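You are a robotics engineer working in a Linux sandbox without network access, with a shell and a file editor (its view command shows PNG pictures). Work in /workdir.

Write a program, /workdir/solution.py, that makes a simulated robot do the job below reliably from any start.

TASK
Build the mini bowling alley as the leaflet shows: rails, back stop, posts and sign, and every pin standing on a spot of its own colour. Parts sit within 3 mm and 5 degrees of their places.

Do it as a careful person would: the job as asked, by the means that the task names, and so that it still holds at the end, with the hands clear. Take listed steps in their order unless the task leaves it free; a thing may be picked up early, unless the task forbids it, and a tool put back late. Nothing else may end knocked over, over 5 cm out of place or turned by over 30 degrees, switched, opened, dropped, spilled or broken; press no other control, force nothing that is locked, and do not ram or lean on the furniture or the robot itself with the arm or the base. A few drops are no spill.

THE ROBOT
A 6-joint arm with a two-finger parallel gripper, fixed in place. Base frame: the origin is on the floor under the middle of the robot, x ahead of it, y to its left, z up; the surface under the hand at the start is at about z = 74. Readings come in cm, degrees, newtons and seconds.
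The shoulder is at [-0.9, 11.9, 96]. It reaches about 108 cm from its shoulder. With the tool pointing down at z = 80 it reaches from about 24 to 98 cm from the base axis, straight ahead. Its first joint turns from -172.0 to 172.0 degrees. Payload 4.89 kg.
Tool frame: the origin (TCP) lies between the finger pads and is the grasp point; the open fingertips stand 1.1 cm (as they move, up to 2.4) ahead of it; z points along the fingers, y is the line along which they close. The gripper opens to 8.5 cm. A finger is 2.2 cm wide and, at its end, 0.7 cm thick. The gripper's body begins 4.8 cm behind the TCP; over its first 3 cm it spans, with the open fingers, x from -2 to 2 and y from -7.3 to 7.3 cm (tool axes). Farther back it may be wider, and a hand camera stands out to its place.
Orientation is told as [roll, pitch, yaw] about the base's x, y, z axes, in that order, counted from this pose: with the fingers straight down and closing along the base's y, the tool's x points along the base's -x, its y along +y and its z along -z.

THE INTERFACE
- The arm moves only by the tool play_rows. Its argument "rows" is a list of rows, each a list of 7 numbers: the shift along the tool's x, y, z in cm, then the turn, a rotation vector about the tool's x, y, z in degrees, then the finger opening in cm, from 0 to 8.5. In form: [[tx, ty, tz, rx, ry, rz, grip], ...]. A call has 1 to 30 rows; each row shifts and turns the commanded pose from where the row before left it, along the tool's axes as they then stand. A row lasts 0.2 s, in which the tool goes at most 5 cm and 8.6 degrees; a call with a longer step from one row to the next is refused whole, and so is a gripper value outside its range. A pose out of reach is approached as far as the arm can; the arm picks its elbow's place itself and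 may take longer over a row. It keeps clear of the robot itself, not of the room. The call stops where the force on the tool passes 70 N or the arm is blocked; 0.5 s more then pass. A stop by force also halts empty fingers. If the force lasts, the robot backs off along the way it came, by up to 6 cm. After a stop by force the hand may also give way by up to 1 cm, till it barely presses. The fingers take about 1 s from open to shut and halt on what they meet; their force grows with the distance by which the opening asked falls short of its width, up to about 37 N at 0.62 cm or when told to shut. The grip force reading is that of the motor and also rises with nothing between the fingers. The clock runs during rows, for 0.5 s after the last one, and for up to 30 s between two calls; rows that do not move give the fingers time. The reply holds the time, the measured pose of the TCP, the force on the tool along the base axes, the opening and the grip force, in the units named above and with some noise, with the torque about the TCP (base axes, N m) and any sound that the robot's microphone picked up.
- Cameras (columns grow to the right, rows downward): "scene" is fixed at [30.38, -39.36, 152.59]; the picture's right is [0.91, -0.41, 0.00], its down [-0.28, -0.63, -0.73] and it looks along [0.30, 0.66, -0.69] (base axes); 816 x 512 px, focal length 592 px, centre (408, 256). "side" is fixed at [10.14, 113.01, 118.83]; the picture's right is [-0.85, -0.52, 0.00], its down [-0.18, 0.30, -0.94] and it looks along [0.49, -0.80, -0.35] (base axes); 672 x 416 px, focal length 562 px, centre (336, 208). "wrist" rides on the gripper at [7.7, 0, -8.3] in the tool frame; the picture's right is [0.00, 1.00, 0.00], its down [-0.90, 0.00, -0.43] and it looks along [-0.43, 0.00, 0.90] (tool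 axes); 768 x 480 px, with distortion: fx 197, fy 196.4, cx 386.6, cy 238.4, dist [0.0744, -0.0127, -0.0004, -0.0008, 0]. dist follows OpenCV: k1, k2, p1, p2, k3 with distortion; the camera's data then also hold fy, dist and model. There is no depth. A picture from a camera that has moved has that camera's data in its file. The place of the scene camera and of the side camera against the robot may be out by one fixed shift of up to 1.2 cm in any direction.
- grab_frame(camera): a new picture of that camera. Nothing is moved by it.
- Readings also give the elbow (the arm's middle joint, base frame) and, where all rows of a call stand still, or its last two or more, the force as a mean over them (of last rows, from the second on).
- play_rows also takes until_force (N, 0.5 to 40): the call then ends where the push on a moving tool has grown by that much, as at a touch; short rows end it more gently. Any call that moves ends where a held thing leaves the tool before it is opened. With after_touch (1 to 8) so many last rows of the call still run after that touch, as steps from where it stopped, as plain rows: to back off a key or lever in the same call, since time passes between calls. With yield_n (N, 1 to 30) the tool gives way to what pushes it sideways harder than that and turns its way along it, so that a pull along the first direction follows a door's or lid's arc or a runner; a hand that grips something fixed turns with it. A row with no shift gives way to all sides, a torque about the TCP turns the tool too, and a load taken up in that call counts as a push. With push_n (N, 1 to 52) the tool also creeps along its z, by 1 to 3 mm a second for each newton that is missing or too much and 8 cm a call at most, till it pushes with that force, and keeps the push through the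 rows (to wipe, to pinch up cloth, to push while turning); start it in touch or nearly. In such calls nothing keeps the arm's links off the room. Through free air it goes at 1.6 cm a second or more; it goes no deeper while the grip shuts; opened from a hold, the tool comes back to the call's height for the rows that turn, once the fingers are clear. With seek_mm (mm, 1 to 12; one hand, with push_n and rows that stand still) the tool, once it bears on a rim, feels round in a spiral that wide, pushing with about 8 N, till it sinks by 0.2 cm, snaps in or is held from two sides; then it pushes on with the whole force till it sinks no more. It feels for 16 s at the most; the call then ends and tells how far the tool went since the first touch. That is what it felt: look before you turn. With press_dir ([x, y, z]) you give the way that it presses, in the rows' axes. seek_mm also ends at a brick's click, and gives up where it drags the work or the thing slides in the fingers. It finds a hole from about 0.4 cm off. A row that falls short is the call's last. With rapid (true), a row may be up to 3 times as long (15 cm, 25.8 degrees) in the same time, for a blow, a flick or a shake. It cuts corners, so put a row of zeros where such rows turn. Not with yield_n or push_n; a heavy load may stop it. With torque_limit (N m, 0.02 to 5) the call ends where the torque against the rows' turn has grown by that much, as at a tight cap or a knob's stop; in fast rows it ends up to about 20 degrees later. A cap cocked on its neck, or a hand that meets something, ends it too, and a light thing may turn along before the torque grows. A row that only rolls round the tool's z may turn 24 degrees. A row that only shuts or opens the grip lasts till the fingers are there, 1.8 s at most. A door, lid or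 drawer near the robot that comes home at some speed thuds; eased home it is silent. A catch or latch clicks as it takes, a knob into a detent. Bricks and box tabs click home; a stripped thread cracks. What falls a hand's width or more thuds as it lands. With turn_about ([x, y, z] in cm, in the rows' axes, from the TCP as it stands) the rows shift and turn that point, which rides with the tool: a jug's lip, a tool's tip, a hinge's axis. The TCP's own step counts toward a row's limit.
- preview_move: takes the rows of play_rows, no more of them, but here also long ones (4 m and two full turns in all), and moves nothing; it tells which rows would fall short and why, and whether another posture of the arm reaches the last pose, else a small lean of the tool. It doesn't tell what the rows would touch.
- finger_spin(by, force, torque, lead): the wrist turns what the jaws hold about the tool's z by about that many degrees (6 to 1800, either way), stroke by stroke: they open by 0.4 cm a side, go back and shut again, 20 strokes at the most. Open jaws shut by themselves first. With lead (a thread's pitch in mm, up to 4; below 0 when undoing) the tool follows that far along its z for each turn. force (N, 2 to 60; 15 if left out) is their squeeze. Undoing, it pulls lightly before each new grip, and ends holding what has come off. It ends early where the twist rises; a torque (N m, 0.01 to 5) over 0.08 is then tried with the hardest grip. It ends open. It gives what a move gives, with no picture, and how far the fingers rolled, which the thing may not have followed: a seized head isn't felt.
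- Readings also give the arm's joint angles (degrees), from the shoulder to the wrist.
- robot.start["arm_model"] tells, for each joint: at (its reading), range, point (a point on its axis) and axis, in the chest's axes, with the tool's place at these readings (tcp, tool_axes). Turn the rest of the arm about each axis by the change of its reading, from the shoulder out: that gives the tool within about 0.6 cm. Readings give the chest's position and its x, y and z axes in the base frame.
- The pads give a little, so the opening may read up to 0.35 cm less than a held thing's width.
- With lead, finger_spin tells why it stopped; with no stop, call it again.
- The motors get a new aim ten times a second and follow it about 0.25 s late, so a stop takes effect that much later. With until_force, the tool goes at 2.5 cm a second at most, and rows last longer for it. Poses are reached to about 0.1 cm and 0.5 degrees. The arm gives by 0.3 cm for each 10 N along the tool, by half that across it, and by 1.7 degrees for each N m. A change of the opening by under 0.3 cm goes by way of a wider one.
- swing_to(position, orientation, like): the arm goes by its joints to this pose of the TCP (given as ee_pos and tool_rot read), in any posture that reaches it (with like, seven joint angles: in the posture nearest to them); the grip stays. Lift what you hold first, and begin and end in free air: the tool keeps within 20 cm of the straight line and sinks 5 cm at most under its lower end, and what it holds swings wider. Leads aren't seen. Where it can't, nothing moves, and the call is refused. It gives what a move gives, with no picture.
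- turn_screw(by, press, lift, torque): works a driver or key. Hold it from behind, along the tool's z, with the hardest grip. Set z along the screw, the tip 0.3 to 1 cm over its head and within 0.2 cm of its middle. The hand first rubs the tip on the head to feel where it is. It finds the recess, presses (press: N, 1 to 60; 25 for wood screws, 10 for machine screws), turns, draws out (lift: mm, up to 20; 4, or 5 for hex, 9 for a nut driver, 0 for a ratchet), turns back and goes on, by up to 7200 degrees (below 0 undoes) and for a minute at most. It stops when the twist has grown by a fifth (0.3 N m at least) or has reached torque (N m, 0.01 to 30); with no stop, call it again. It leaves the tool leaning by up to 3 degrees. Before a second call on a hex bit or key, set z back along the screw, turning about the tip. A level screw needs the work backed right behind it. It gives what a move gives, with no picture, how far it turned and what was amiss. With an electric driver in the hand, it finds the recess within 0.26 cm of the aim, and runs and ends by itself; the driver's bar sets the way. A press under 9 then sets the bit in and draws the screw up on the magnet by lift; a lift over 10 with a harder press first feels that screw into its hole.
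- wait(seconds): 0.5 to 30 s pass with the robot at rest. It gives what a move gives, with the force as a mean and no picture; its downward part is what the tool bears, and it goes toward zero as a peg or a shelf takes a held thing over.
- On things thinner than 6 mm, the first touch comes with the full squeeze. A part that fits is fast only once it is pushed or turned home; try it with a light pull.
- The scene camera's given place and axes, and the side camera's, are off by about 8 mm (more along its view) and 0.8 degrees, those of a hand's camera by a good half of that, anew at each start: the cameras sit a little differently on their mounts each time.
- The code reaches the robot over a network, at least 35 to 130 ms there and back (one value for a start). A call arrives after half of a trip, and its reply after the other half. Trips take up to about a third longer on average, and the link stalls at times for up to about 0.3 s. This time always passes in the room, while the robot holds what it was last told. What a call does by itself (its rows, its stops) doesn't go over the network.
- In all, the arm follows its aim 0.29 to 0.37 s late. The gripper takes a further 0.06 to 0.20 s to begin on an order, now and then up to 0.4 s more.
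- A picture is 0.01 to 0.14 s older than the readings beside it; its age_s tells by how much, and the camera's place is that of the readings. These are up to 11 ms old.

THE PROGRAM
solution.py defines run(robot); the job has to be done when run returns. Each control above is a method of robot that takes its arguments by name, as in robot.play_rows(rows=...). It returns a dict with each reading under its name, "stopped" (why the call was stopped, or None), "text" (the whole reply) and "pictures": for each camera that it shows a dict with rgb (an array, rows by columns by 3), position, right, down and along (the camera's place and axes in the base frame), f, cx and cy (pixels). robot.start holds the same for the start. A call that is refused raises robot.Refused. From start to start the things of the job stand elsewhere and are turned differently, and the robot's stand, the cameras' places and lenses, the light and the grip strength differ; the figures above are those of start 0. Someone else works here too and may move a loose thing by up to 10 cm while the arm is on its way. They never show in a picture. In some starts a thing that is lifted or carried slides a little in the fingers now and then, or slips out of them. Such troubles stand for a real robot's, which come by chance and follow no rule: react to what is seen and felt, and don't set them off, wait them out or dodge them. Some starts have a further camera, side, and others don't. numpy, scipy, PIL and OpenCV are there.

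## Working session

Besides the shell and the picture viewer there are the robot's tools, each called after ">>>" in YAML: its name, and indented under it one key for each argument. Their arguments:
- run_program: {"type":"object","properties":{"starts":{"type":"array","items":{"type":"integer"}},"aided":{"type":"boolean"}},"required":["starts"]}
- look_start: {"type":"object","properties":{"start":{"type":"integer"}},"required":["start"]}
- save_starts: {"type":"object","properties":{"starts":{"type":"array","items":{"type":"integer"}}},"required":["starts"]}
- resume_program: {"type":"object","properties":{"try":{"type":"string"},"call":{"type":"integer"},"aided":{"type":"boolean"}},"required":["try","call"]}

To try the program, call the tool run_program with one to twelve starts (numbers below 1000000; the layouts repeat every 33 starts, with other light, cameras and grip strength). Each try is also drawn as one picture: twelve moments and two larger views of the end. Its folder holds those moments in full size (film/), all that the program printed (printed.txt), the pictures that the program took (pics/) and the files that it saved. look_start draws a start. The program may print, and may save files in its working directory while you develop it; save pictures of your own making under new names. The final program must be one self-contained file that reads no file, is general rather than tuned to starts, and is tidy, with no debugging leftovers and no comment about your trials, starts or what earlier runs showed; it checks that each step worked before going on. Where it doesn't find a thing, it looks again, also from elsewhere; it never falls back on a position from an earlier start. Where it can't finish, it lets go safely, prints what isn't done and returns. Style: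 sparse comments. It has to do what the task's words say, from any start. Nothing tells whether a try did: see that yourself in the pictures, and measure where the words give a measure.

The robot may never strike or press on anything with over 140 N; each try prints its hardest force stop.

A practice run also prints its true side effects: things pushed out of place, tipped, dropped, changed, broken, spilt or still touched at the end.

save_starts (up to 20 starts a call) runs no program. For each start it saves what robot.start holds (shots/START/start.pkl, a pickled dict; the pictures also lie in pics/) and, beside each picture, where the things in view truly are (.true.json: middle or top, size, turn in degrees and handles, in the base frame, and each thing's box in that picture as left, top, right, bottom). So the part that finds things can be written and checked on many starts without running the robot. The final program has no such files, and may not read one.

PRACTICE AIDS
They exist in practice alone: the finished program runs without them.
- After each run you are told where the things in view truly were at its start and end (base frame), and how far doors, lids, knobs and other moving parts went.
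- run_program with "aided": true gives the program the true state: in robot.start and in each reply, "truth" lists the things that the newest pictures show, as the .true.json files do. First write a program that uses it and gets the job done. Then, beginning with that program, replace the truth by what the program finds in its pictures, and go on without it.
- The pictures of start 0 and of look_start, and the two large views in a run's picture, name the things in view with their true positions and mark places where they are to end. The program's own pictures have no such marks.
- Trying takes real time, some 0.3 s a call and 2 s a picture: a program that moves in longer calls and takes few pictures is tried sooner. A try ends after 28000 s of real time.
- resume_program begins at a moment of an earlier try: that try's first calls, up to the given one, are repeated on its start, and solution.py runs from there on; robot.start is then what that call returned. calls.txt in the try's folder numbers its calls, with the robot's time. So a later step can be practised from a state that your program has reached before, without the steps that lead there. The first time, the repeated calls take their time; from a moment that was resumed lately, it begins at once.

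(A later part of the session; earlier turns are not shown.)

```bash
cd /workdir; cat p/70_job.py
```

```text
# ---------------------------------------------------------------- the job

class Place:
    def __init__(self, name, kind, at, yaw=0):
        self.name, self.kind, self.pose = name, kind, Pose(at, turn(yaw * Z))


Pick = namedtuple('Pick', 'room tool back opening grip hold')
SIDES = ((-1, 'left'), (1, 'right'))
RAIL_PLACES = [Place(f'{name} rail', RAIL, (side * GROOVE_X, GROOVE_MIDDLE, -GROOVE_DEPTH), 90) for side, name in SIDES]
BACK_PLACE = Place('back stop', BACK_STOP, (0, SLOT_Y, 0))
POST_PLACES = [Place(f'{name} post', POST, (side * HOLE_X, HOLE_Y, 0)) for side, name in SIDES]
SIGN_PLACE = Place('sign', SIGN, (0, HOLE_Y, POST.length - SLEEVE_DEPTH))
PIN_PLACES = [Place(f'{colour} pin on spot {i + 1}', PINS[colour], SPOTS[i]) for i, colour in enumerate(SPOT_COLOURS)]
STAGES = [RAIL_PLACES, [BACK_PLACE], POST_PLACES, [SIGN_PLACE], PIN_PLACES[:7], PIN_PLACES[7:]]
ON_LANE = [(0, 11, 0), (-4.5, 16, 0), (4.5, 16, 0), (-4.5, 7, 0), (4.5, 7, 0)]
ON_MAT = [(x, y, MAT - TABLE - LANE_RISE) for y in (27, 33) for x in (-7, 0, 7, 14)]
# Where a panel that fell flat is laid so that a finger gets under its top edge: on the rear block, or on the rails' slopes.
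PROPS = {RAIL: [Pose((-8.4 * side, -3.3, 1.75), axes(side * X, Y - 0.087 * Z)) for side in (-1, 1)],
         BACK_STOP: [Pose((0.9, 3.25, 2.5), axes(0.31 * Z - Y, side * X)) for side in (-1, 1)]}


class Job(Room):
    def build(self):
        self.find_lane()
        for stage in STAGES:
            self.work_on(stage)
        for _ in range(3):
            self.inspect()
            if not any(map(self.empty, STAGES)):
                break
            for stage in STAGES:
                self.work_on(stage)

    def empty(self, places):
        return [place for place in places if not any(thing.place is place for thing in self.things)]

    def loose(self, kind):
        return [thing for thing in self.things if thing.kind is kind and not thing.place]

    def work_on(self, stage):
        kind = stage[0].kind
        if self.empty({BACK_STOP: RAIL_PLACES, SIGN: POST_PLACES}.get(kind, [])):
            return
        step = self.set_post if kind is POST else self.set_pin if isinstance(kind, Rod) else self.set_panel
        setbacks, upset = 0, False
        if stage is STAGES[4] and self.empty(stage):
            self.look_at_lane()
        for _ in range(12 + 5 * len(stage)):
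            if not self.empty(stage) or setbacks > 6 + len(stage):
                break
            try:
                if upset:
                    self.look_again(kind, setbacks)
                upset = False
                if self.empty(stage):
                    step(self.empty(stage))
            except SETBACKS as trouble:
                print(f'{kind.name if len(stage) < 3 else "pin"}: {trouble}')
                setbacks, upset = setbacks + 1, True
                self.let_go()

    # ---- looking

    def find_lane(self):
        """Finds the lane, fits the camera's place on the hand to it, and surveys the table."""
        middle = np.r_[self.kin.base[:2] + [25, 0], TABLE + LANE_RISE]
        views = [View(picture) for picture in self.arm.robot.start['pictures'].values()]
        score, lane = max((search_lane(view, middle, 90, 0.6) for view in views), key=lambda found: found[0])
        for direction in (0, 35, 70, -35, -70):
            if score > 0.42:
                break
            point = np.r_[self.kin.base[:2], middle[2]] + 58 * heading(direction)
            for view in self.pictures([(point + 38 * Z, point)]):
                score, lane = search_lane(view, point, 60, 0.5)
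        if score <= 0.42:
            raise Trouble('the lane is not in sight')
        views, lanes = [], []
        for facing, back, height, lean in ((0, 0, 24, 0), (-85, 7, 21, 22), (-85, -5, 21, -18), (0, 7, 21, 22),
                                           (85, -5, 21, -18), (85, 7, 21, 22)):
            hub = lane.at(SPOTS.mean(0))
            ahead = heading(bearing(self.outward(hub)) + facing)
            R = turn(lean * np.cross(ahead, Z)) @ axes(-Z, -ahead)
            tool = Pose(hub + height * Z - back * ahead - R @ self.arm.mount.p, R)
            if self.kin.spare(tool.p, R) > 0:
                self.travel(tool)
                view = self.arm.picture()
                score, found = search_lane(view, hub, 16, 0.25)
                if score > 0.42:
                    lane = found
                    views.append(view)
                    lanes.append(lane)
        self.calibrate(views, lanes)
        self.go(self.arm.aim.moved((TABLE + 22 - self.arm.aim.p[2]) * Z))
        survey = self.sweep(0)
        self.calibrate(views + survey, [self.lane] * len(views + survey))
        leaflet = find_leaflet(survey)
        if leaflet:
            self.fence_off(survey, *leaflet)
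        self.take_stock(survey)
        if len(self.things) < sum(map(len, STAGES)):
            self.take_stock(self.sweep(1), upset=True)

    def calibrate(self, views, lanes):
        fitted = views and calibrate(views, lanes, self.arm.mount)
        if not fitted:
            raise Trouble('the spots could not be measured')
        self.arm.mount, self.lane = fitted

    def sweep(self, variant):
        """Pictures of all the table round the lane; each variant takes them from other places."""
        columns = np.array([-8, 4, 16]) - 7 * (variant % 3)
        rows = np.arange(-48, 53, 14) + 7 * (variant % 2)
        rows = rows if self.lane.local(self.arm.aim.p)[1] < 0 else rows[::-1]
        points = self.lane.at([(x, y, 0) for i, y in enumerate(rows) for x in columns[::1 if i % 2 else -1]])
        facings = bearing(self.lane.y) + np.array([0, 180])
        return self.pictures([(point + 28 * Z, point) for point in points], facings=facings, leans=(0,)) \
            if variant == 0 else self.pictures([(point + 30 * Z, point) for point in points])

    def take_stock(self, views, upset=False):
        """Finds anew all that is not yet in its place. What does not show is kept where it was last seen."""
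        known = [thing for thing in self.things if not thing.place and thing.kind not in PINS.values()]
        self.things = update_pins(views, self.lane, self.lane, TABLE_PATCH,
                                  [thing for thing in self.things if thing.place or thing.kind in PINS.values()])
        self.judge_pins()
        speckle = self.empty(RAIL_PLACES + [BACK_PLACE]) and Volume(views, View.speckle, self.lane, TABLE_PATCH)
        for places in filter(None, map(self.empty, STAGES[:2])):
            kind = places[0].kind
            wanted = kind, len(places), self.things + [thing for thing in known if thing.kind is not kind]
            self.things += find_fallen(views, speckle, self.lane, *wanted) if upset else find_standing(speckle, *wanted)
        del speckle
        if self.empty([SIGN_PLACE]):
            self.things += find_sign(views, self.lane, TABLE_PATCH)
        wood = Volume(views, lambda view: paint(view.chroma, 'wood'), self.lane, TABLE_PATCH)
        self.things += find_posts(views, wood, self.lane, len(self.empty(POST_PLACES)), self.things, self.fixtures)
        for places in filter(None, map(self.empty, STAGES[:4])):
            kind = places[0].kind
            kept = [thing for thing in known if thing.kind is kind and not (kind is POST and has_gone(views, thing))]
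            self.things += distinct(kept, len(places) - len(self.loose(kind)), self.things)
        if not self.empty(RAIL_PLACES):
            self.racks = find_racks(wood, self.furniture + [solid for thing in self.things for solid in thing.kind.solids(thing.pose)])

    def look_again(self, kind, setbacks):
        if kind in PINS.values():
            self.look_at_pins(np.r_[self.arm.aim.p[:2], TABLE + 4])
            if self.racks and sum(thing.kind in PINS.values() for thing in self.things) == len(SPOTS):
                return
        views = self.sweep(setbacks)
        self.follow_lane(views)
        self.take_stock(views, upset=True)

    def look_at_lane(self):
        hub = self.lane.at(SPOTS.mean(0))
        for eye in ((0, 6, 24), (0, 14, 26), (-6, 8, 30)):
            if self.follow_lane(self.pictures([(hub + self.lane.R @ eye, hub)])):
                return

    def look_at_pins(self, point):
        views = self.look_round(point)
        if views:
            self.follow_lane(views)
            self.things = update_pins(views, self.lane, Pose(point), (50, 50), self.things)
            self.judge_pins()

    def judge_pins(self):
        for pin in self.things:
            if pin.kind in PINS.values():
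                foot = self.lane.local(pin.pose.p)
                leeway = 0.23 if pin.place else 0.18
                homes = [place for place in PIN_PLACES if place.kind is pin.kind and norm((foot - place.pose.p)[:2]) < leeway]
                pin.place = homes[0] if homes and angle_between(pin.pose.z, Z) < 4 else None

    def look_at_panel(self, panel):
        """Measures a panel from places straight over its top edge. Returns whether it showed there."""
        kind, views, taken = panel.kind, [], 0
        if askew(panel.pose):
            views = self.look_round(panel.middle, 4, 21)
            self.follow_lane(views)
            panel.pose, support = kind.fit_face(views, panel.pose) if views else (panel.pose, 0)
            if askew(panel.pose) or support < FACE_PROOF:
                return support > FACE_PROOF
            panel.pose, views = kind.levelled(panel.pose), []
        for i, height in enumerate(np.repeat(np.arange(11 + kind.half / 2.4, 32, 3), 2)):
            below = panel.pose.at(kind.top(kind.holds[0] / 3) + (4.5 if i % 2 else -4.5) * X)
            facings = bearing(panel.pose.y) + np.add.outer([0, 180], [0, 15, -15]).ravel()
            ends = panel.pose.at(kind.top(kind.ends + [-1, 1]))
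            for view in self.pictures([(below + height * Z, ends)], facings=facings, leans=(0, 15), pulls=(0,)):
                self.follow_lane([view])
                taken, pose = taken + 1, kind.line_up(view, panel.pose, (1.0, 0.5))
                if pose:
                    panel.pose = pose
                    views += [view] if abs(pose.local(view.pose.p)[1]) < 0.9 else []
            pose = len(views) > 1 and kind.locate(views, panel.pose)
            if pose:
                panel.pose = pose
                return True
            if taken - len(views) > 2:
                break
        return False

    def look_at_post(self, post):
        fallen = post.pose.z[2] < 0.99
        views = self.look_round(post.middle, 3 + 2 * fallen)
        if not fallen:
            post.pose = Pose(post.middle) @ Pose(-POST.balls()[:, :3].mean(0))
        post.pose, support = POST.fit_fallen(views, post.pose) if fallen else fit_at_rest(views, post)
        post.rechecked = True
        if support < (0.45 if fallen else 0.2) or has_gone(views, post):
            self.things.remove(post)
            raise Trouble('it does not show where it was')
        if not post.upright:
            ends = []
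            for post.pose in (post.pose, post.pose @ Pose(POST.length * Z, turn(180 * X))):
                rooms = [pick.room for pick in self.rod_picks(post) if pick.grip.z[2] < -0.4]
                ends.append((max(rooms, default=-np.inf), post.pose))
            post.pose = max(ends, key=lambda end: end[0])[1]

    def look_at_load(self):
        """Measures how the held thing sits in the fingers, and returns its pose."""
        view = self.arm.picture()
        self.follow_lane([view])
        pose = self.held.kind.locate_held(view, self.load, self.grip.at(PAD), self.first_sight)
        if pose:
            self.grip = pose.inverse() @ self.arm.pose
        return self.load

    @property
    def load(self):
        return self.arm.pose @ self.grip.inverse()

    def inspect(self):
        """Takes as not done whatever has left its place. The back stop tells of the rails, and the sign of the posts."""
        for panel in [thing for thing in self.things if thing.place in (BACK_PLACE, SIGN_PLACE)]:
            pose = panel.pose
            if not self.look_at_panel(panel):
                panel.pose = pose
            elif not self.seated(panel, panel.place):
                panel.place = None
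        self.look_at_pins(self.lane.at(SPOTS.mean(0) + 3 * Y + 4 * Z))

    # ---- taking and letting go

    def take(self, thing, tool, back, gauge, lift, grazing=False, rise=0 * Z):
        """Goes in from `back` beside this pose of the tool, grips the thing where it is `gauge` thick, and lifts it."""
        opening, self.gauge = self.arm.grip, gauge
        self.travel(tool.moved(back))
        reached = self.arm.move(tool, step=0.5, force=6)
        if grazing and norm(self.arm.pose.p - tool.p) < 0.5:
            if reached:
                self.arm.move(tool @ Pose(0.3 * Z), step=0.2, force=4)
            reached = self.arm.move(self.arm.aim @ Pose(0.12 * Z))
        if reached:
            met = thing.pose.inverse() @ self.arm.pose
            self.arm.hand(0)
            if norm(rise) > 0.1:
                self.arm.move(self.arm.aim.moved(rise), step=0.8)
        if not reached or not self.gripping:
            self.misses.append(tool)
            self.arm.hand(opening)
            self.go(self.arm.aim.moved(back))
            raise Trouble('it was not between the fingers' if reached else 'the hand met something on its way in')
        meant = thing.pose.inverse() @ tool
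        self.held, self.origin, thing.place = thing, self.arm.aim, None
        self.grip = Pose(met.p - meant.y * meant.local(met.p)[1], meant.R @ turn(rotvec_of(meant.R.T @ met.R) * Y))
        self.first_sight = self.arm.picture(), self.load
        if lift:
            self.go(self.arm.aim.moved(lift * Z), step=1.2)

    @property
    def gripping(self):
        return abs(self.arm.opening - self.gauge) < 0.36

    def lower(self, goal, force, gentle=1.0):
        """Lowers the load till it bears, slowly over the last stretch. Returns how far above the goal it stopped."""
        if self.arm.aim.p[2] < goal.p[2] + gentle or self.arm.move(goal.moved(gentle * Z), step=0.5, force=force):
            self.arm.move(goal.moved(-0.5 * Z), step=0.2, force=force)
        if not self.gripping:
            raise Trouble('it slipped out')
        return self.arm.pose.p[2] - goal.p[2]

    def release(self, back, margin=1.7):
        thing, self.held = self.held, None
        thing.pose = self.load
        self.arm.hand(min(self.gauge + margin, 8.5))
        self.arm.move(self.arm.aim.moved(back), step=1.5)

    def let_go(self):
        """Puts back what the hand still holds, and draws the hand clear."""
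        self.arm.play(np.zeros((2, 6)))
        if self.held and self.gripping:
            try:
                self.go(self.arm.aim.moved(4 * Z))
                self.travel(self.origin.moved(6 * Z))
                self.lower(self.origin, 6)
            except Trouble:
                self.arm.move(self.arm.aim.moved(-20 * Z), force=5)
            self.release(-4 * self.arm.aim.z)
< truncated lines 300-407 >
... lie from where they belong, in the place's axes."""
        ends = panel.kind.top(panel.kind.ends)
        found = (self.lane @ place.pose).local(panel.pose.at(ends))
        return (found if panel.kind is RAIL else found[np.argsort(found[:, 0])]) - ends

    def seat(self, target, engaged):
        """Lets the held panel down into its place, and leaves it standing true there."""
        kind = self.held.kind
        load, shift = self.load if engaged else self.look_at_load(), 0.0
        for attempt in range(7):
            height = (self.lane @ target).local(load.p)[2] if engaged else kind.travel + 0.7
            goal = self.lane @ target @ Pose(shift * X) @ self.grip
            self.go(goal.moved(height * Z))
            self.lower(goal, kind.push * (1 + 0.7 * engaged), gentle=kind.travel + 0.4)
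            load = self.look_at_load()
            if (self.lane @ target).local(load.at(self.grip.p * X))[2] > 0.33 and kind is not BACK_STOP:
                self.arm.feel_for_gap(10, 4)
                load = self.look_at_load()
            foot = (self.lane @ target).local(load.at([-kind.half * X, kind.half * X]))
            along, _, height = foot.mean(0)
            if height < 0.25 and (foot[:, 2].max() < 0.45 or attempt > 1):
                self.go(self.lane @ target @ Pose([np.clip(along, -0.1, 0.1) * (kind is RAIL), 0, height]) @ self.grip)
                return
            engaged = kind is BACK_STOP and height < 2.0
            if not engaged:
                self.go(self.arm.aim.moved((kind.travel + 0.7 - foot[:, 2].min()) * Z))
                riding = foot[0, 2] - foot[1, 2]
                shift = shift + 0.15 * np.sign(riding) if abs(riding) > 0.4 and kind is RAIL else 0.1 * (attempt + 1) * (-1) ** attempt
        raise Trouble('it does not go in')

    # ---- posts and pins

    def rod_pick(self, rod, frames, hold, tilt, margin):
        """The best way to take a rod in any of these frames about its axis, with the fingers this much wider than it."""
        opening, options = rod.kind.width(hold) + margin, []
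        for frame in frames:
            tool = frame @ rod.kind.grip(hold, tilt)
            lowest = tool.at(grid([-1.1, 1.1], [-opening / 2 - 0.7, opening / 2 + 0.7], [2.4]))[..., 2].min()
            up = Z if rod.upright else frame.x / frame.x[2]
            options += [(frame, tool.moved(max(rod.floor + rod.kind.radius / 5 - lowest, 0) * up))] * int(tool.z[2] < -0.6)
        if not options:
            return Pick(-np.inf, *[None] * 5)
        frames, tools = zip(*options)
        backs = [tool.z * max(TABLE + 12 - tool.p[2], 5) / tool.z[2] for tool in tools]
        turning = np.array([self.kin.between(self.arm.aim, tool, 1)[2] for tool in tools])
        rooms = self.rate(tools, backs, opening, rod.floor - 1, rod) - 0.3 * (1.8 - margin)
        i = np.argmax(np.minimum(rooms, 1.2) - turning / 1000)
        return Pick(rooms[i], tools[i], backs[i], opening, frames[i].inverse() @ tools[i], hold)

    def rod_picks(self, rod):
        """The best way to take a rod for each place on it and each tilt of the hand from its axis."""
        level, picks = rod.pose if rod.upright else Pose(rod.pose.p, axes(rod.pose.z, Z)), []
        if rod.upright:
            holds, tilts = rod.kind.holds[:1], (0, 15, 30, 45)
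            manners = [(margin, range(0, 360, 15)) for margin in (1.8, 0.6)]
        else:
            holds, tilts = rod.kind.holds, (0, 20, 32, 45, 55, 65, 90, 115, 130, 138, 160)
            manners = [(1.8, (0, 180)), (0.6, (0, 180))] + [(0.55, (roll, -roll, 180 + roll, 180 - roll)) for roll in (14, 27)]
        for hold, tilt in itertools.product(holds, dict.fromkeys(side * tilt for tilt in tilts for side in (1, -1))):
            found = []
            for margin, rolls in manners:
                found.append(self.rod_pick(rod, [level @ Pose(R=turn(roll * Z)) for roll in rolls], hold, tilt, margin))
                if found[-1].room > (0.7 if len(found) == 1 else 0.1):
                    break
            picks.append(max(found, key=lambda pick: pick.room))
            if tilt == 0 and picks[-1].room > 0.9:
                break
        return [pick for pick in picks if pick.room > -np.inf]

    def plan_rod(self, rod, picks, poses, least):
        """The best way to bring a rod to one of these poses with that much room, as (merit, rod, pick, pose), or None."""
        poses, plans = self.free(rod, poses), []
        for pick in picks:
            by_head = pick.hold > rod.kind.length / 2
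            fitting = [pose for pose in poses if (pose @ pick.grip).z[2] < -0.4 and (by_head or pose.z[2] < 0.5)]
            if pick.room >= least and fitting:
                self.held = rod
                room, pose = self.best_setting(fitting, pick.grip, 4, rod.kind.width(pick.hold) + 1.7)
                self.held = None
                if room >= max(least, 0.2):
                    merit = min(pick.room, 1.2) + min(room, 1.2) - angle_between(pick.grip.z, -Z) / 60 + by_head
                    plans.append((merit, rod, pick, pose))
        return max(plans, key=lambda plan: plan[0], default=None)

    def free(self, rod, poses):
        others = [thing for thing in self.things if thing is not rod]
        return [pose for pose in poses if not any(Thing(rod.kind, pose).touches(other) for other in others)]

    def standing(self, at):
        return [self.lane @ Pose(at, turn(yaw * Z)) for yaw in range(0, 360, 15)]

    def lying(self, rod):
        """Free poses in which a rod could be laid down and then be stood up."""
        kind, poses = rod.kind, []
        for places in (ON_LANE[:3], ON_MAT[4:7]):
            for at, yaw in itertools.product([] if poses else places, (90, 135, 45)):
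                foot = at - kind.length / 2 * heading(yaw) + kind.radius * Z
                both = self.free(rod, [self.lane @ Pose(foot, axes(heading(yaw), up * Z)) for up in (1, -1)])
                if both and any(pick.room > 0.4 and pick.hold == kind.holds[0] and pick.grip.z[2] < -0.4
                                for pick in self.rod_picks(Thing(kind, both[0]))):
                    poses += both
        return poses

    def choose_move(self, places):
        """Plans a rod's move to its place, else to where it can be taken better, else that of one in its way.

        A pin that lies among the spots comes first.
        """
        wanted = [rod for kind in dict.fromkeys(place.kind for place in places) for rod in self.loose(kind)]
        if not wanted:
            raise Trouble('not found')
        strays = [rod for kind in PINS.values() for rod in self.loose(kind) if not rod.upright and on_deck(self.lane, rod)]
        wanted, picks = strays if strays and wanted[0].kind is not POST else wanted, {}

        def best(rods, poses, least):
            picks.update({rod: self.rod_picks(rod) for rod in rods if rod not in picks})
            plans = [self.plan_rod(rod, picks[rod], poses(rod), least) for rod in rods]
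            return max(filter(None, plans), key=lambda plan: plan[0], default=None)

        def park(rods, least, places):
            rods = [rod for rod in rods if rod.moves < 4]
            for at in places:
                plan = best(rods, lambda rod: self.standing(at), least)
                if plan:
                    return plan
            return best([rod for rod in rods if not rod.upright], self.lying, least)

        blockers = [thing for thing in self.things if isinstance(thing.kind, Rod) and thing not in wanted
                    and (thing.kind is not POST or not thing.place) and any(norm(thing.middle - rod.middle) < 11 for rod in wanted)]
        blockers.sort(key=lambda thing: min(norm(thing.middle - rod.middle) for rod in wanted))
        for least in (0.4, 0.0, -0.5):
            for kind in dict.fromkeys(rod.kind for rod in wanted):
                rods = [rod for rod in wanted if rod.kind is kind]
                for place in places:
                    plan = place.kind is kind and best(rods, lambda rod: self.standing(place.pose.p), least)
                    if plan:
                        return plan[1:], place
                plan = park(rods, least, ON_LANE)
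                if plan:
                    return plan[1:], None
            for thing in blockers:
                plan = (not thing.place or least < 0.4) and park([thing], least, ON_MAT + ON_LANE)
                if plan:
                    return plan[1:], None
        raise Trouble('no room for the hand')

    def take_rod(self, rod, pick, lift):
        """Checks from close by that the rod and its neighbours are as expected, and takes it."""
        tool, back, self.arm.grip = pick.tool, pick.back, pick.opening
        self.travel(tool.moved(back))
        view = self.arm.picture()
        pose, support = fit_at_rest([view], rod)
        near = [thing for thing in self.things if thing.kind in PINS.values() and norm(thing.middle - rod.middle) < 16]
        doubt = support < rod.kind.proof or norm(pose.p - rod.pose.p) > 0.9
        if doubt and has_gone([view], rod) or not rod.rechecked and (doubt or any(has_gone([view], thing, 0.25) for thing in near)):
            rod.rechecked = True
            raise Trouble('things are not as last seen')
        if doubt:
            pose = rod.pose
        elif rod.upright and rod.kind is not POST and not rod.kind.fit_top([view], pose)[1]:
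            across = unit(np.cross(pose.p - view.pose.p, Z))
            pose = rod.pose.moved(across * (across @ (pose.p - rod.pose.p)))
        tool = tool.moved(pose.at(pick.hold * Z) - rod.pose.at(pick.hold * Z))
        rod.pose = Pose(pose.p, axes(pose.z, np.cross(pose.z, tool.y)))
        rod.moves += 1
        tool = Pose(rod.pose.at(rod.pose.local(tool.p) * [1, 0, 1]), turn(swing(tool.y, -rod.pose.y)) @ tool.R)
        self.take(rod, tool, back, rod.kind.width(pick.hold), lift)

    def put_rod(self, pose):
        """Stands or lays the held rod down, after a look at how it sits in the fingers."""
        rod, grip = self.held, self.grip
        target = self.lane.inverse() @ pose
        self.travel((pose @ grip).moved(10 * Z))
        self.look_at_load()
        if angle_between(grip.z, self.grip.z) > 5:
            # Other pins behind it can mislead, so a second view has to agree.
            turned, self.grip = self.grip, grip
            self.travel(self.arm.aim.moved(4 * Z + 3 * self.arm.aim.y))
            self.look_at_load()
            if angle_between(turned.z, self.grip.z) > 5:
                self.grip = grip
            else:
                target = self.other_setting(target)
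        pose = self.lane @ target
        goal = pose @ self.grip
        self.travel(goal.moved(3 * Z))
        for attempt in range(5):
            short = self.lower(goal, 4, gentle=2.3)
            if not self.arm.stopped:
                self.lower(goal.moved(-1.5 * Z), 4)
            if short > 2:
                raise Trouble('something is in its way')
            if norm((self.load.p - pose.p)[:2]) < 0.11 or attempt == 4:
                break
            self.go(goal.moved((short + 0.8) * Z))
        self.release(-5 * self.arm.aim.z)
        rod.pose, rod.rechecked = pose, False

    def other_setting(self, target):
        """A pose in the lane's frame, at the same place or else a free one, that suits how the rod now sits in the fingers."""
        for at in [target.p] * int(target.z[2] > 0.9) + ON_LANE + ON_MAT + [None]:
            poses = self.lying(self.held) if at is None else self.free(self.held, self.standing(at))
            poses = [pose for pose in poses if (pose @ self.grip).z[2] < -0.4]
            room, pose = self.best_setting(poses, self.grip, 4, self.gauge + 1.7) if poses else (0, None)
            if room > 0.2:
                return self.lane.inverse() @ pose
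        raise Trouble('it has turned in the fingers')

    def set_pin(self, places):
        (pin, pick, pose), place = self.choose_move(places)
        self.take_rod(pin, pick, lift=5)
        self.put_rod(pose)
        view = self.arm.picture()
        pose, support = fit_at_rest([view], pin, leeway=0.01)
        if support > pin.kind.proof:
            pin.pose = pose
            self.judge_pins()
        if pin.place is not place or support <= pin.kind.proof:
            self.look_at_pins(pin.middle)

    def set_post(self, places):
        for post, place in itertools.product(self.loose(POST), places):
            if post.upright and norm(self.lane.local(post.pose.p) - place.pose.p) < 0.5:
                post.place = place
                return
        for post in self.loose(POST):
            if not post.rechecked:
                self.look_at_post(post)
        (post, pick, pose), place = self.choose_move(places)
        self.take_rod(post, pick, lift=6)
        if not place:
            return self.put_rod(pose)
        # From the lane's side, the camera sees the post's foot against the mat.
        facing = max((self.lane @ Pose(place.pose.p, turn(yaw * Z)) for yaw in (90, -90)),
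                     key=lambda pose: (pose @ self.grip).x @ self.lane.y)
        if self.best_setting([facing], self.grip, HOLE_DEPTH + 5, self.gauge + 1.7)[0] > 0.5:
            pose = facing
        target = self.lane.inverse() @ pose
        for shifts in HOLE_SEARCH:
            self.travel((self.lane @ target @ self.grip).moved((HOLE_DEPTH + 5) * Z))
            self.look_at_load()
            for shift in shifts:
                goal = self.lane @ target @ Pose((*shift, 0)) @ self.grip
                if self.arm.aim.p[2] < goal.p[2] + HOLE_DEPTH + 3:
                    self.go(goal.moved((HOLE_DEPTH + 0.6) * Z))
                short = self.lower(goal.moved((HOLE_DEPTH - 0.8) * Z), 4, gentle=1.4) - 0.8
                if short < -0.6:
                    self.lower(goal, 10)
                    self.release(7 * Z)
                    post.pose = self.lane @ place.pose
                    if has_gone([self.arm.picture()], post):
                        raise Trouble('it does not stand in its hole')
                    post.place = place
                    return
                self.go(self.arm.aim.moved((0.6 - min(short, 0)) * Z))
                if short > 0.35:
                    self.grip = self.grip.moved(short * Z)
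                    break
        raise Trouble('it does not go into its hole')


HOLE_SEARCH = [[(0, 0), (0, 0), (0, 0)], [(0, 0), (0.15, 0), (-0.15, 0)],
               [(0, 0), (0.15, 0.1), (-0.15, -0.1), (0.3, 0), (-0.3, 0), (-0.15, 0.1), (0.15, -0.1)],
               [(x, y) for x in (0, 0.2, -0.2, 0.4, -0.4, 0.6, -0.6) for y in (0, 0.17, -0.17)]]


def run(robot):
    job = Job(robot)
    try:
        job.build()
    except (*SETBACKS, robot.Refused) as trouble:
        print(f'Stopped: {trouble}')
    job.let_go()
    undone = [place.name for stage in STAGES for place in job.empty(stage)]
    print('Not done: ' + ', '.join(undone) if undone else 'The bowling alley is built.')
```

```bash
cd /workdir; sed -n 298,410p p/70_job.py
```

```text
                self.arm.move(self.arm.aim.moved(-20 * Z), force=5)
            self.release(-4 * self.arm.aim.z)
        elif self.held:
            self.things.remove(self.held)
            self.held = None
        self.arm.move(self.arm.aim.moved(max(TABLE + 14 - self.arm.aim.p[2], 0) * Z), force=10)

    def best_setting(self, poses, grip, rise, opening):
        """Of these poses for a thing, the one that leaves the hand most room, as (room, pose)."""
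        held, self.held = self.held, None
        others, self.things = self.things, [thing for thing in self.things if thing is not held]
        tools = [pose @ grip for pose in poses]
        rooms = np.minimum(self.rate(tools, rise * Z, opening), self.rate(tools, [-5 * tool.z for tool in tools], opening))
        self.held, self.things = held, others
        turning = [self.kin.between(self.arm.aim, tool, 1)[2] for tool in tools]
        best = np.argmax(np.minimum(rooms, 1.2) - np.array(turning) / 1000)
        return rooms[best], poses[best]

    # ---- rails, back stop and sign

    def vacant(self, panel, poses):
        """Those of these poses in the lane's frame at which no other loose thing is in the panel's way."""
        loose = [thing for thing in self.things if not thing.place and thing is not panel]
        return [pose for pose in poses if not any(map(Thing(panel.kind, self.lane @ pose).touches, loose))]

    def rate_grip(self, panel, pose, grip):
        entry = pose @ grip.entry
        floor = self.floor_under(entry.at(PAD * 2.4 + grip.opening / 2 * np.sign(-entry.y[2]) * Y))
        room = self.rate([entry], -4.5 * entry.z, grip.opening, floor, panel)[0] + 0.4 * grip.across
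        missed = sum(norm(miss.p - entry.p) < 1.2 for miss in self.misses)
        return min(room, 0.8) + grip.liking - 0.2 * missed if room > -0.5 else -np.inf

    def plan_panel(self, panel, place):
        """The best way to move a panel to its place or onto a prop, as (merit, grip, its next pose in the lane's frame)."""
        kind, options, props = panel.kind, [(-np.inf, None, None)], []
        grips = kind.grips(panel.pose)
        homes = [place.pose @ Pose(R=turn(yaw * Z)) for yaw in ((0,) if kind is RAIL else (0, 180))]
        homes = [(0, home) for home in self.vacant(panel, homes)]
        for prop in self.vacant(panel, PROPS.get(kind, [])):
            if grips[0].across and prop.y[2] * panel.pose.y[2] > 0:
                pose = self.lane @ prop
                props.append((max(self.rate_grip(panel, pose, grip) for grip in kind.grips(pose) if not grip.across), prop))
        for grip in grips:
            taking = self.rate_grip(panel, panel.pose, grip)
            for later, target in [] if taking == -np.inf else props if grip.across and kind in PROPS else homes:
                goal = self.lane @ target @ grip.tool
                room = self.rate([goal, goal], [6 * Z, -5 * goal.z], min(grip.gauge + 1.5, 8.5), TABLE, panel).min() + 0.6 * grip.across
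                turning = self.kin.between(panel.pose @ grip.entry, goal, 1)[2]
                if room > -0.5:
                    options.append((taking + min(room - 0.8, 0) + min(later, 0) - turning / 2000, grip, target))
        return max(options, key=lambda option: option[0])

    def set_panel(self, places):
        """One move toward filling these places: checks a panel that was just set, sets it true, or fetches one."""
        kind = places[0].kind
        pairs = [(panel, place) for place in places for panel in self.loose(kind)]
        near = [pair for pair in pairs if norm(self.offset(*pair).mean(0)) < 2.5 and not askew(pair[0].pose)]
        if not pairs:
            raise Trouble('not found')
        panel, place = near[0] if near else max(pairs[:len(self.loose(kind))],
                                                key=lambda pair: self.plan_panel(*pair)[0] + 2 * askew(pair[0].pose))
        if not self.look_at_panel(panel):
            self.things.remove(panel)
            raise Trouble('it does not show where it was')
        fallen, off = askew(panel.pose), self.offset(panel, place)
        if not fallen and self.seated(panel, place):
            panel.place = place
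            return
        engaged = not fallen and np.abs(off[:, :2]).max() < 1.0 and off[:, 2].max() < kind.travel - 0.35
        _, grip, target = self.plan_panel(panel, place)
        if not grip:
            raise Trouble('no room for the hand')
        if engaged:
            goal = self.lane @ target
            panel.pose = goal @ Pose(goal.local(panel.pose.p) * [1, 0, 1])
        entry, rise, interim = panel.pose @ grip.entry, panel.pose.R @ grip.rise, grip.across and kind in PROPS
        panel.pose, self.arm.grip = entry @ grip.tool.inverse(), grip.opening
        self.take(panel, entry, -4 * entry.z, grip.gauge, lift=0 if engaged else 6, grazing=interim, rise=rise)
        if interim:
            return self.lay_down(target)
        if fallen and not grip.across:
            self.square_up()
        if not engaged:
            self.travel((self.lane @ target @ self.grip).moved((kind.travel + 3) * Z))
        self.seat(target, engaged)
        self.release(-5 * self.arm.aim.z)

    def lay_down(self, target):
        panel, goal = self.held, self.lane @ target @ self.grip
        self.travel(goal.moved(4 * Z))
        self.lower(goal.moved(0.4 * Z), 4)
        self.release(-5 * goal.z, margin=0.8)
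        panel.pose = self.lane @ target

    def square_up(self):
        """Presses the held panel's lower edge on the lane, which sets it level in the fingers and tells how deep it sits."""
        poses = [self.lane @ Pose((x, 1.5, 0.4), turn(yaw * Z)) for x in (0, -4.5, 4.5) for yaw in (90, -90)]
        pose = self.best_setting(self.free(self.held, poses) or poses, self.grip, 4, self.gauge + 1.7)[1]
        goal = (pose @ self.grip).moved(-0.4 * Z)
        self.travel(goal.moved(4 * Z))
        self.grip = self.grip.moved((self.lower(goal.moved(-1.5 * Z), 9, gentle=3.5) - 1.5) * Z)
        self.go(self.arm.aim.moved(3 * Z))
        self.first_sight = self.arm.picture(), self.load

    def seated(self, panel, place):
        off = self.offset(panel, place)
        return (np.abs(off.mean(0)) < panel.kind.slack).all() and (np.abs(off[:, 1:]) < (0.55, 0.45)).all()

    def offset(self, panel, place):
        """How far the ends of a panel's top edge lie from where they belong, in the place's axes."""
        ends = panel.kind.top(panel.kind.ends)
        found = (self.lane @ place.pose).local(panel.pose.at(ends))
        return (found if panel.kind is RAIL else found[np.argsort(found[:, 0])]) - ends
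```

```bash
cd /workdir; cat p/60_room.py; cat p/50_find.py
```

```text
# ---------------------------------------------------------------- getting about

class Room:
    """Knows what stands on the table, and takes the hand about without touching it."""

    def __init__(self, robot):
        self.arm = Arm(robot)
        self.kin = self.arm.kin
        self.lane, self.things, self.fixtures, self.racks, self.misses = None, [], [], [], []
        self.held = self.grip = self.gauge = self.origin = self.first_sight = None

    def fence_off(self, views, leaflet, half):
        """Keeps the hand off the leaflet, its stand, and the wall and the sill behind them."""
        level = Pose(leaflet.p, axes(Z, leaflet.x))
        low, high = (find_stand_end(views, level, side * half) for side in (-1, 1))
        self.fixtures = [Solid(leaflet, (-half, 0, 6), (half, 25, 40)), Solid(level, (low, 3, 0), (high, 30, STAND_HEIGHT)),
                         Solid(level, (-200, 24, 0), (200, 99, 99)), Solid(level, (-200, 21, 28), (200, 99, 99))]

    @property
    def furniture(self):
        return self.fixtures + [Solid(self.lane, *box) for box in LANE_BOXES if self.lane]

    def floor_under(self, point):
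        x, y, _ = self.lane.local(point)
        return MAT if MAT_SPAN[0] < x < MAT_SPAN[1] and abs(y) < MAT_SPAN[2] else TABLE

    def clearance(self, p, R, opening, floor, target=None):
        """The least gap, at each of these poses of the tool, between the hand with its load and all else.

        The fingers may touch the target, and they alone may come down to a floor below the mat.
        """
        balls = hand_balls(opening)
        if self.held:
            load = self.held.kind.balls()
            balls = np.r_[balls, np.c_[self.grip.local(load[:, :3]), load[:, 3]]]
        points = np.concatenate([p[..., None, :] + balls[:, :3] @ np.swapaxes(R, -1, -2), self.kin.solve(p, R)[3]], -2)
        gaps = points[..., 2] - max(floor, MAT)
        gaps[..., :FINGER_BALLS] = points[..., :FINGER_BALLS, 2] - floor
        solids = [(solid, 0) for solid in self.furniture + self.racks]
        for thing in self.things:
            if thing is not self.held:
                solids += [(solid, FINGER_BALLS * (thing is target)) for solid in thing.kind.solids(thing.pose)]
        for solid, first in solids:
            if solid.distance(p).min() < 32:
                gaps[..., first:] = np.minimum(gaps[..., first:], solid.distance(points[..., first:, :]))
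        return (gaps - np.r_[balls[:, 3], 6, 6, 6]).min(-1)

    def rate(self, tools, backs, opening, floor=MAT, target=None):
        """How much room the hand has on its straight way in to each pose, from `back` beside it; -inf out of reach."""
        p, R = np.array([tool.p for tool in tools]), np.array([tool.R for tool in tools])
        p = p[:, None] + np.reshape(backs, (-1, 1, 3)) * np.array([0, 0.12, 0.3, 0.6, 1])[:, None]
        R = np.broadcast_to(R[:, None], p.shape + (3,))
        rooms = np.full(len(p), -np.inf)
        within = self.kin.spare(p, R).min(1) > 0.3
        if within.any():
            rooms[within] = self.clearance(p[within], R[within], opening, floor, target).min(1)
        return rooms

    def ways(self, start, goal):
        yield [goal]
        for pull, rise in itertools.product((0, 8, 18), (0, 5, 11, 20)):
            height = max(start.p[2], goal.p[2]) + rise
            yield [end.moved((height - end.p[2]) * Z - pull * self.outward(end.p)) for end in (start, goal)] + [goal]

    def outward(self, point):
        return unit((point - self.kin.base) * [1, 1, 0])

    def travel(self, goal):
        start, options = self.arm.aim, []
        opening = self.arm.opening if self.held else max(self.arm.opening, self.arm.grip)
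        for way in self.ways(start, goal):
            legs = [self.kin.between(a, b, int(norm(b.p - a.p) / 1.5 + self.kin.between(a, b, 1)[2] / 5) + 1)
                    for a, b in zip([start] + way, way)]
            p, R = np.concatenate([[start.p]] + [leg[0] for leg in legs]), np.concatenate([[start.R]] + [leg[1] for leg in legs])
            if self.kin.spare(p, R)[1:].min() < -0.5:
                continue
            gaps = self.clearance(p, R, opening, TABLE + 5)
            wanted = np.minimum(gaps[0] + 0.08 * norm(p - start.p), gaps[-1] + 0.08 * norm(p - goal.p))
            options.append(((gaps - np.minimum(wanted, 1.8)).min(), way))
            if options[-1][0] > -0.15:
                break
        shortfall, way = max(options, key=lambda option: option[0], default=(-np.inf, None))
        if shortfall < -1.2:
            raise Trouble('no free way for the hand')
        self.go(*way, step=3.0 if self.held else 4.5)

    def go(self, *goals, step=2.0):
        if not self.arm.move(*goals, step=step):
            raise Trouble(f'a move was stopped: {self.arm.stopped}')

    def station(self, eye, points, facings=np.arange(0, 360, 30), leans=(0, 20, 40), pulls=np.arange(0, 33, 3)):
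        """A pose of the tool that puts the camera at or near `eye` with these points in the open, or None."""
        mount, out = self.arm.mount, self.outward(eye)
        turns = [turn(lean * np.cross(out, Z)) @ axes(-Z, -heading(facing)) for lean in leans for facing in facings]
        wide, tall = (1.0, 0.4) if np.ndim(points) == 1 else (1.55, 0.55)
        for pull in pulls:
            tools = [Pose(eye - pull * out - R @ mount.p, R) for R in turns]
            sights = np.array([(tool @ mount).local(np.atleast_2d(points)) for tool in tools])
            across, down = sights[..., :2].T / np.maximum(sights[..., 2].T, 1e-3)
            fine = ((np.abs(across) < wide) & (np.abs(down + 0.4) < tall)).all(0)
            fine &= self.rate(tools, 0 * Z, self.arm.grip, TABLE + 5) > 1.5
            if fine.any():
                return min(itertools.compress(tools, fine),
                           key=lambda tool: self.kin.between(self.arm.aim, tool, 1)[2] + 4 * angle_between(tool.z, -Z))

    def pictures(self, sights, **options):
        """Views from as many of these (eye, point) pairs as can be reached."""
        views = []
        for eye, point in sights:
            tool = self.station(eye, point, **options)
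            if tool:
                self.travel(tool)
                views.append(self.arm.picture())
        return views

    def look_round(self, point, count=4, height=24):
        first = bearing(self.arm.aim.p - point)
        return self.pictures([(point + 10 * heading(first + 360 * i / count) + height * Z, point) for i in range(count)])

    def follow_lane(self, views):
        """Takes up any shift of the board, which lies loose, with all that is built on it."""
        hub = self.lane.at(SPOTS.mean(0))
        covered = [i for i, spot in enumerate(self.lane.at(SPOTS)) if any(norm(thing.pose.p - spot) < 2 for thing in self.things)]
        views = sorted((view for view in views if norm(view.pose.p - hub) < 42), key=lambda view: norm(view.pose.p - hub))
        lane = track_lane(views, self.lane, covered)
        for view in views[:2]:
            if not lane and len(covered) < 5:
                score, guess = search_lane(view, hub, 22, 0.3)
                lane = score > 0.3 and track_lane(views, guess, covered)
        noise = 1 + len(covered) / 4
        if lane and (norm(lane.at(SPOTS) - self.lane.at(SPOTS)).max() > 0.08 * noise
                     or angle_between(lane.x, self.lane.x) > 0.3 * noise):
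            for thing in self.things:
                if thing.place:
                    thing.pose = lane @ self.lane.inverse() @ thing.pose
            self.lane = lane
        return bool(lane)


# ---------------------------------------------------------------- finding things

STAND_HEIGHT = 5.5
TABLE_PATCH, LANE_PATCH = (84, 132), (64, 96)
DECK = Solid(Pose(), (-GROOVE_X, SLOT_Y, 0), (GROOVE_X, 5, 9))
FACE_PROOF = 0.62


class Thing:
    def __init__(self, kind, pose):
        self.kind, self.pose, self.place = kind, pose, None
        self.moves, self.rechecked = 0, False

    @property
    def balls(self):
        balls = self.kind.balls()
        return np.c_[self.pose.at(balls[:, :3]), balls[:, 3]]

    @property
    def middle(self):
        return self.balls[:, :3].mean(0)

    @property
    def upright(self):
        return self.pose.z[2] > 0.9

    @property
    def floor(self):
        return self.pose.p[2] if self.upright else self.pose.at([2 * Z, self.kind.holds[0] * Z])[:, 2].min() - self.kind.radius

    def touches(self, other):
        if norm(self.pose.p - other.pose.p) > 30:
            return False
        balls = self.balls
        return min((solid.distance(balls[:, :3]) - balls[:, 3]).min() for solid in other.kind.solids(other.pose)) < 0.3

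    def overlaps(self, other):
        return min(solid.distance(self.balls[:, :3]).min() for solid in other.kind.solids(other.pose)) < 0.2


def on_deck(lane, thing):
    return DECK.distance(lane.local(thing.middle)) < 0


def fit_at_rest(views, thing, leeway=0.05):
    """A rod refitted as it stands or lies on its floor, and what share of its outline the views confirm."""
    views = nearest_views(views, thing.middle)
    if not views:
        return thing.pose, 0.0
    if thing.upright:
        pose, support = thing.kind.fit_top(views, thing.pose)
        if not support:
            pose, support = thing.kind.fit(views, thing.pose, (2, 2, leeway, 5 * leeway, 5 * leeway))
            return max((pose, support), thing.kind.fit_top(views, pose), key=lambda fit: fit[1])
        return pose, support
    return thing.kind.fit(views, Pose(thing.pose.p, axes(thing.pose.z, Z)), (leeway, 2, 2, 20, 10 * leeway))


def has_gone(views, thing, least=0.45):
    views = nearest_views(views, thing.middle)
    if thing.upright and thing.kind.fit_top(views, thing.pose)[1]:
        return False
    covers = [thing.kind.cover(view, thing.pose) for view in views]
    covers = [cover for cover in covers if cover is not None]
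    return bool(covers) and np.percentile(covers, 70) < least


def off_the_spots(view, lane, colour):
    weight = view.clear * open_to(view.chroma, colour)
    for spot in lane.at(SPOTS[np.array(SPOT_COLOURS) == colour]):
        rim = spot + (SPOT_RADIUS + 0.1) * heading(np.arange(0, 360, 20))
        if view.pose.local(rim)[:, 2].min() > 2:
            cv2.fillConvexPoly(weight, np.round(view.pixel(rim)).astype(np.int32), 0)
    return weight


def search_rods(views, lane, frame, size, kind, count, others):
    """Up to `count` rods of a kind, standing or lying in a patch of the table, apart from these other things."""
    floors = [TABLE, MAT, lane.p[2]]
    volume = Volume(views, lambda view: paint(view.chroma, kind.colour), frame, size,
                    lambda view: off_the_spots(view, lane, kind.colour))
    guesses = kind.search(volume, 90, floors, 0.4) + kind.search(volume, 0, floors, 0.45)
    guesses += [(1.0, Pose(spot)) for spot in lane.at(SPOTS[np.array(SPOT_COLOURS) == kind.colour])
                if kind.fit_top(nearest_views(views, spot), Pose(spot))[1]]
    rivals, known = [], [thing for thing in others if thing.kind is kind]
    for _, guess in sorted(guesses, key=lambda guess: -guess[0]):
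        rough, proven = Thing(kind, guess), [thing for support, thing in rivals if support > 0.6]
        if len(proven) >= 4 * count + 4 or any(map(rough.overlaps, proven + known)):
            continue
        poses = [guess] if rough.upright else [guess, guess @ Pose(kind.length * Z, turn(180 * X))]
        for pose, floor in itertools.product(poses, floors):
            thing = Thing(kind, pose.moved((floor - rough.floor) * Z))
            if len(nearest_views(views, thing.middle)) > 1 and abs(floor - rough.floor) < 1.5:
                thing.pose, support = fit_at_rest(views, thing)
                rivals.append((support, thing))
    found = []
    for support, thing in sorted(rivals, key=lambda rival: -rival[0]):
        if len(found) < count and support > 0.36 and not has_gone(views, thing) \
                and not any(thing.overlaps(other) for other in found + others):
            loose, better = fit_at_rest(views, thing, leeway=0.5)
            found.append(Thing(kind, loose if better > support + 0.08 else thing.pose))
    return found


def update_pins(views, lane, frame, size, things):
    """The things, with their pins refitted, dropped where they have gone, and added to from a patch of the table."""
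    sure, doubtful = [], []
    for thing in things:
        # Among the spots, only a steep view gets past the sign, the back stop and the other pins.
        steepest = 48 if on_deck(lane, thing) else 90
        telling = [view for view in views if angle_between(view.pose.p - thing.middle, Z) < steepest]
        if thing.kind in PINS.values() and len(nearest_views(telling, thing.middle)) > 1:
            pose, support = fit_at_rest(telling, thing)
            if support < 0.4:
                doubtful += [] if has_gone(telling, thing) else [thing]
                continue
            if norm(thing.middle - frame.p) < size[0] / 3 or norm(pose.p - thing.pose.p) > 0.5:
                thing.pose = pose
        sure.append(thing)
    for colour, kind in PINS.items():
        lacking = SPOT_COLOURS.count(colour) - sum(thing.kind is kind for thing in sure)
        if lacking:
            found = search_rods(views, lane, frame, size, kind, lacking, sure)
            found += [thing for thing in doubtful if thing.kind is kind and not any(map(thing.overlaps, found))]
            sure += found[:lacking]
    return sure


def find_posts(views, wood, lane, count, others, fixtures):
    """Up to `count` posts, standing or else lying or leaning, apart from these other things and the fixtures."""
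    solids = [Solid(lane, *box) for box in LANE_BOXES] + [solid for thing in others for solid in thing.kind.solids(thing.pose)]
    posts = [thing for thing in others if thing.kind is POST]

    def in_the_open(pose):
        axis = pose.at(POST.balls()[:, :3])
        return np.median(np.min([solid.distance(axis) for solid in solids] + [solid.distance(axis) - 2 for solid in fixtures], 0)) > 0.1

    def proven(fits, proof):
        return [Thing(POST, pose) for pose, support in sorted(fits, key=lambda fit: -fit[1]) if support > proof and in_the_open(pose)]

    guesses = POST.search(wood, 90, [MAT, lane.p[2]], 0.55, 50) if count else []
    found = distinct(proven([fit_at_rest(views, Thing(POST, pose)) for _, pose in guesses], 0.3), count, posts)
    if len(found) < count:
        thin, floors = Volume(views, View.thin_wood, lane, TABLE_PATCH), [TABLE, MAT, MAT + 0.8, lane.p[2], lane.p[2] + 0.8]
        guesses = [pose for slope in (0, 10, 20, 31, 43, 56, 70) for _, pose in POST.search(thin, slope, floors, 0.25, 60)]
        fits = [POST.fit_fallen(views, pose) for pose in guesses if in_the_open(pose)]
        found += distinct(proven(fits, 0.6), count - len(found), found + posts)
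    return found


def find_racks(wood, known):
    """The low wooden racks on the mat, as solids, apart from these known ones."""
    cells = grid(*map(np.arange, wood.shape), [0])[:, :, 0] * wood.CELL
    found = wood.level(MAT + 1.6) > 0.38
    points = wood.frame.at(cells[found] + (MAT + 0.9) * Z)
    found[found] = np.min([solid.distance(points) for solid in known], 0) > 0.7
    boxes = [(cells[box][0, 0], cells[box][-1, -1]) for box in find_objects(label(found)[0])]
    return [Solid(wood.frame, low + MAT * Z, high + (MAT + 2.4) * Z, 0.2) for low, high in boxes if 0.5 < norm(high - low) < 14]


def distinct(guesses, count, others):
    """The first `count` of these things that are not just another reading of an earlier one or of these other things."""
    found = []
    for thing in guesses:
        gaps = [solid.distance(thing.balls[:, :3]) for other in found + others for solid in other.kind.solids(other.pose)]
        if len(found) < count and (not gaps or np.mean(np.min(gaps, 0) < 1.5) < 0.4):
            found.append(thing)
    return found


def find_standing(speckle, kind, count, others):
    return distinct([Thing(kind, pose) for _, pose in itertools.islice(kind.search(speckle, 0.45), 8)], count, others)


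def find_fallen(views, speckle, lane, kind, count, others):
    """Up to `count` panels of a kind in any pose, told by their outline. The likelier headings are tried first."""
    fits = []
    for yaw in 90 * (kind is RAIL) + np.array([0, 25, -25, 50, -50, 77, -77]):
        angles = yaw + np.add.outer([0, 180] if kind is RAIL else [0], np.arange(-13, 13.1, 24 / kind.half)).ravel()
        lines = Volume(views, lambda view: view.lines(lane.R @ heading(yaw)), lane, LANE_PATCH)
        searches = [kind.search(speckle, 0.2, roll, angles, top=3.7) for roll in range(-60, 61, 15)]
        searches += [kind.search_flat(lines, roll, angles, floors) for roll in (-90, -76, 76, 90)
                     for floors in ([TABLE + 0.2, MAT + 0.2], [76.0, 76.4, 76.8], np.arange(77.2, 82.1, 0.4))]
        fits += [kind.fit_face(views, pose) for search in searches for _, pose in itertools.islice(search, 4)]
        good = [Thing(kind, pose) for pose, support in sorted(fits, key=lambda fit: -fit[1]) if support > FACE_PROOF]
        found = distinct(good, count, others)
        found += find_standing(speckle, kind, count - len(found), others + found)
        if len(found) == count:
            break
    return found


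def find_sign(views, frame, size):
    volume = Volume(views, lambda view: paint(view.chroma, 'teal'), frame, size)
    face = grid(np.linspace(-5.5, 5.5, 6), [0], [0.5, 1.2, 4.0, 4.7]).reshape(-1, 3)
    weights, around = np.r_[np.full(24, 1 / 24), np.full(24, -0.3 / 24)], SIGN.MIDDLE + (face - SIGN.MIDDLE) * [1.3, 1, 2.4]
    fits = []
    for roll in (90, 60, 35):
        model = Pose(0.8 * Z, turn(roll * X))
        guesses = volume.search(model.at(np.r_[face, around]), weights, np.arange(0, 360, 4), np.arange(TABLE, 81, 0.8), 0.3)
        fits += [SIGN.fit_face(views, pose @ model) for _, pose in itertools.islice(guesses, 1)]
    pose, support = max(fits, key=lambda fit: fit[1], default=(None, 0))
    if support > FACE_PROOF and askew(pose):
        return [Thing(SIGN, pose)]
    for _, pose in volume.search(np.r_[face, face[::2] + 2 * Y, face[1::2] - 2 * Y], weights, np.arange(0, 180, 4),
                                 [TABLE, MAT, frame.p[2]], 0.1):
        return [Thing(SIGN, pose)]
    return []


def surface_points(views):
    """Points in space from the features that neighbouring views share."""
    sift, features, points = cv2.SIFT_create(500), [], []
    for view in views:
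        grey = cv2.cvtColor(view.rgb, cv2.COLOR_RGB2GRAY).astype(np.uint8)
        keys, looks = sift.detectAndCompute(grey, (view.clear * 255).astype(np.uint8))
        if len(keys) > 5:
            features.append((view.pose.p, view.ray([key.pt for key in keys]), looks))
    for (a, rays_a, looks_a), (b, rays_b, looks_b) in itertools.combinations(features, 2):
        for best, second in cv2.BFMatcher().knnMatch(looks_a, looks_b, k=2) if norm(a - b) < 24 else []:
            rays = np.array([rays_a[best.queryIdx], rays_b[best.trainIdx]])
            if best.distance < 0.8 * second.distance and angle_between(*rays) > 8:
                point, miss = meet(np.array([a, b]), rays)
                if miss[0] < 0.08 and (point - a) @ rays[0] > 5:
                    points.append(point)
    return np.reshape(points, (-1, 3))


def find_leaflet(views):
    """The leaflet's frame (x along its foot, y into it, z up its face) and its half width, or None."""
    points = surface_points(views)
    points = points[(points[:, 2] > TABLE + 8) & (points[:, 2] < TABLE + 30)]
    if len(points) < 30:
        return None
    trios = points[np.random.default_rng(0).integers(len(points), size=(400, 3))]
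    normals = unit(np.cross(trios[:, 1] - trios[:, 0], trios[:, 2] - trios[:, 0]))
    near = np.abs(((points - trios[:, :1]) * normals[:, None]).sum(-1)) < 0.4
    face = points[near[np.argmax(near.sum(1) * (np.abs(normals[:, 2]) < 0.8) * (norm(normals) > 0.5))]]
    if len(face) < 30:
        return None
    normal = np.linalg.svd(face - face.mean(0), full_matrices=False)[2][2]
    normal *= np.sign(normal @ (face.mean(0) - views[0].pose.p))
    along = unit(np.cross(normal, Z))
    frame = Pose(face.mean(0), axes(np.cross(along, normal), along))
    low, high = np.percentile(frame.local(face)[:, 0], [1, 99])
    return frame @ Pose([(low + high) / 2, 0, (TABLE - frame.p[2]) / frame.z[2]]), (high - low) / 2 + 1.3


def find_stand_end(views, level, start):
    """Where the wooden stand ends beyond one end of the leaflet; a wide guess where it does not show."""
    along = start + np.sign(start) * np.arange(0, 12, 0.1)
    points = level.at(grid(along, [5, 7, 9], [STAND_HEIGHT])[:, :, 0])
    for view in nearest_views(views, points[50, 1]):
        if level.local(view.pose.p)[0] / start > 1 and view.sees(points).all():
            wood = np.median(np.maximum(strength(view.sample(view.chroma, points), 'wood'), 0), 1)
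            inner, outer = wood[5:20].mean(), np.median(wood[-25:])
            if inner > outer + 0.12:
                return along[np.argmax(np.cumsum(wood - (inner + outer) / 2))]
    return along[85]
```

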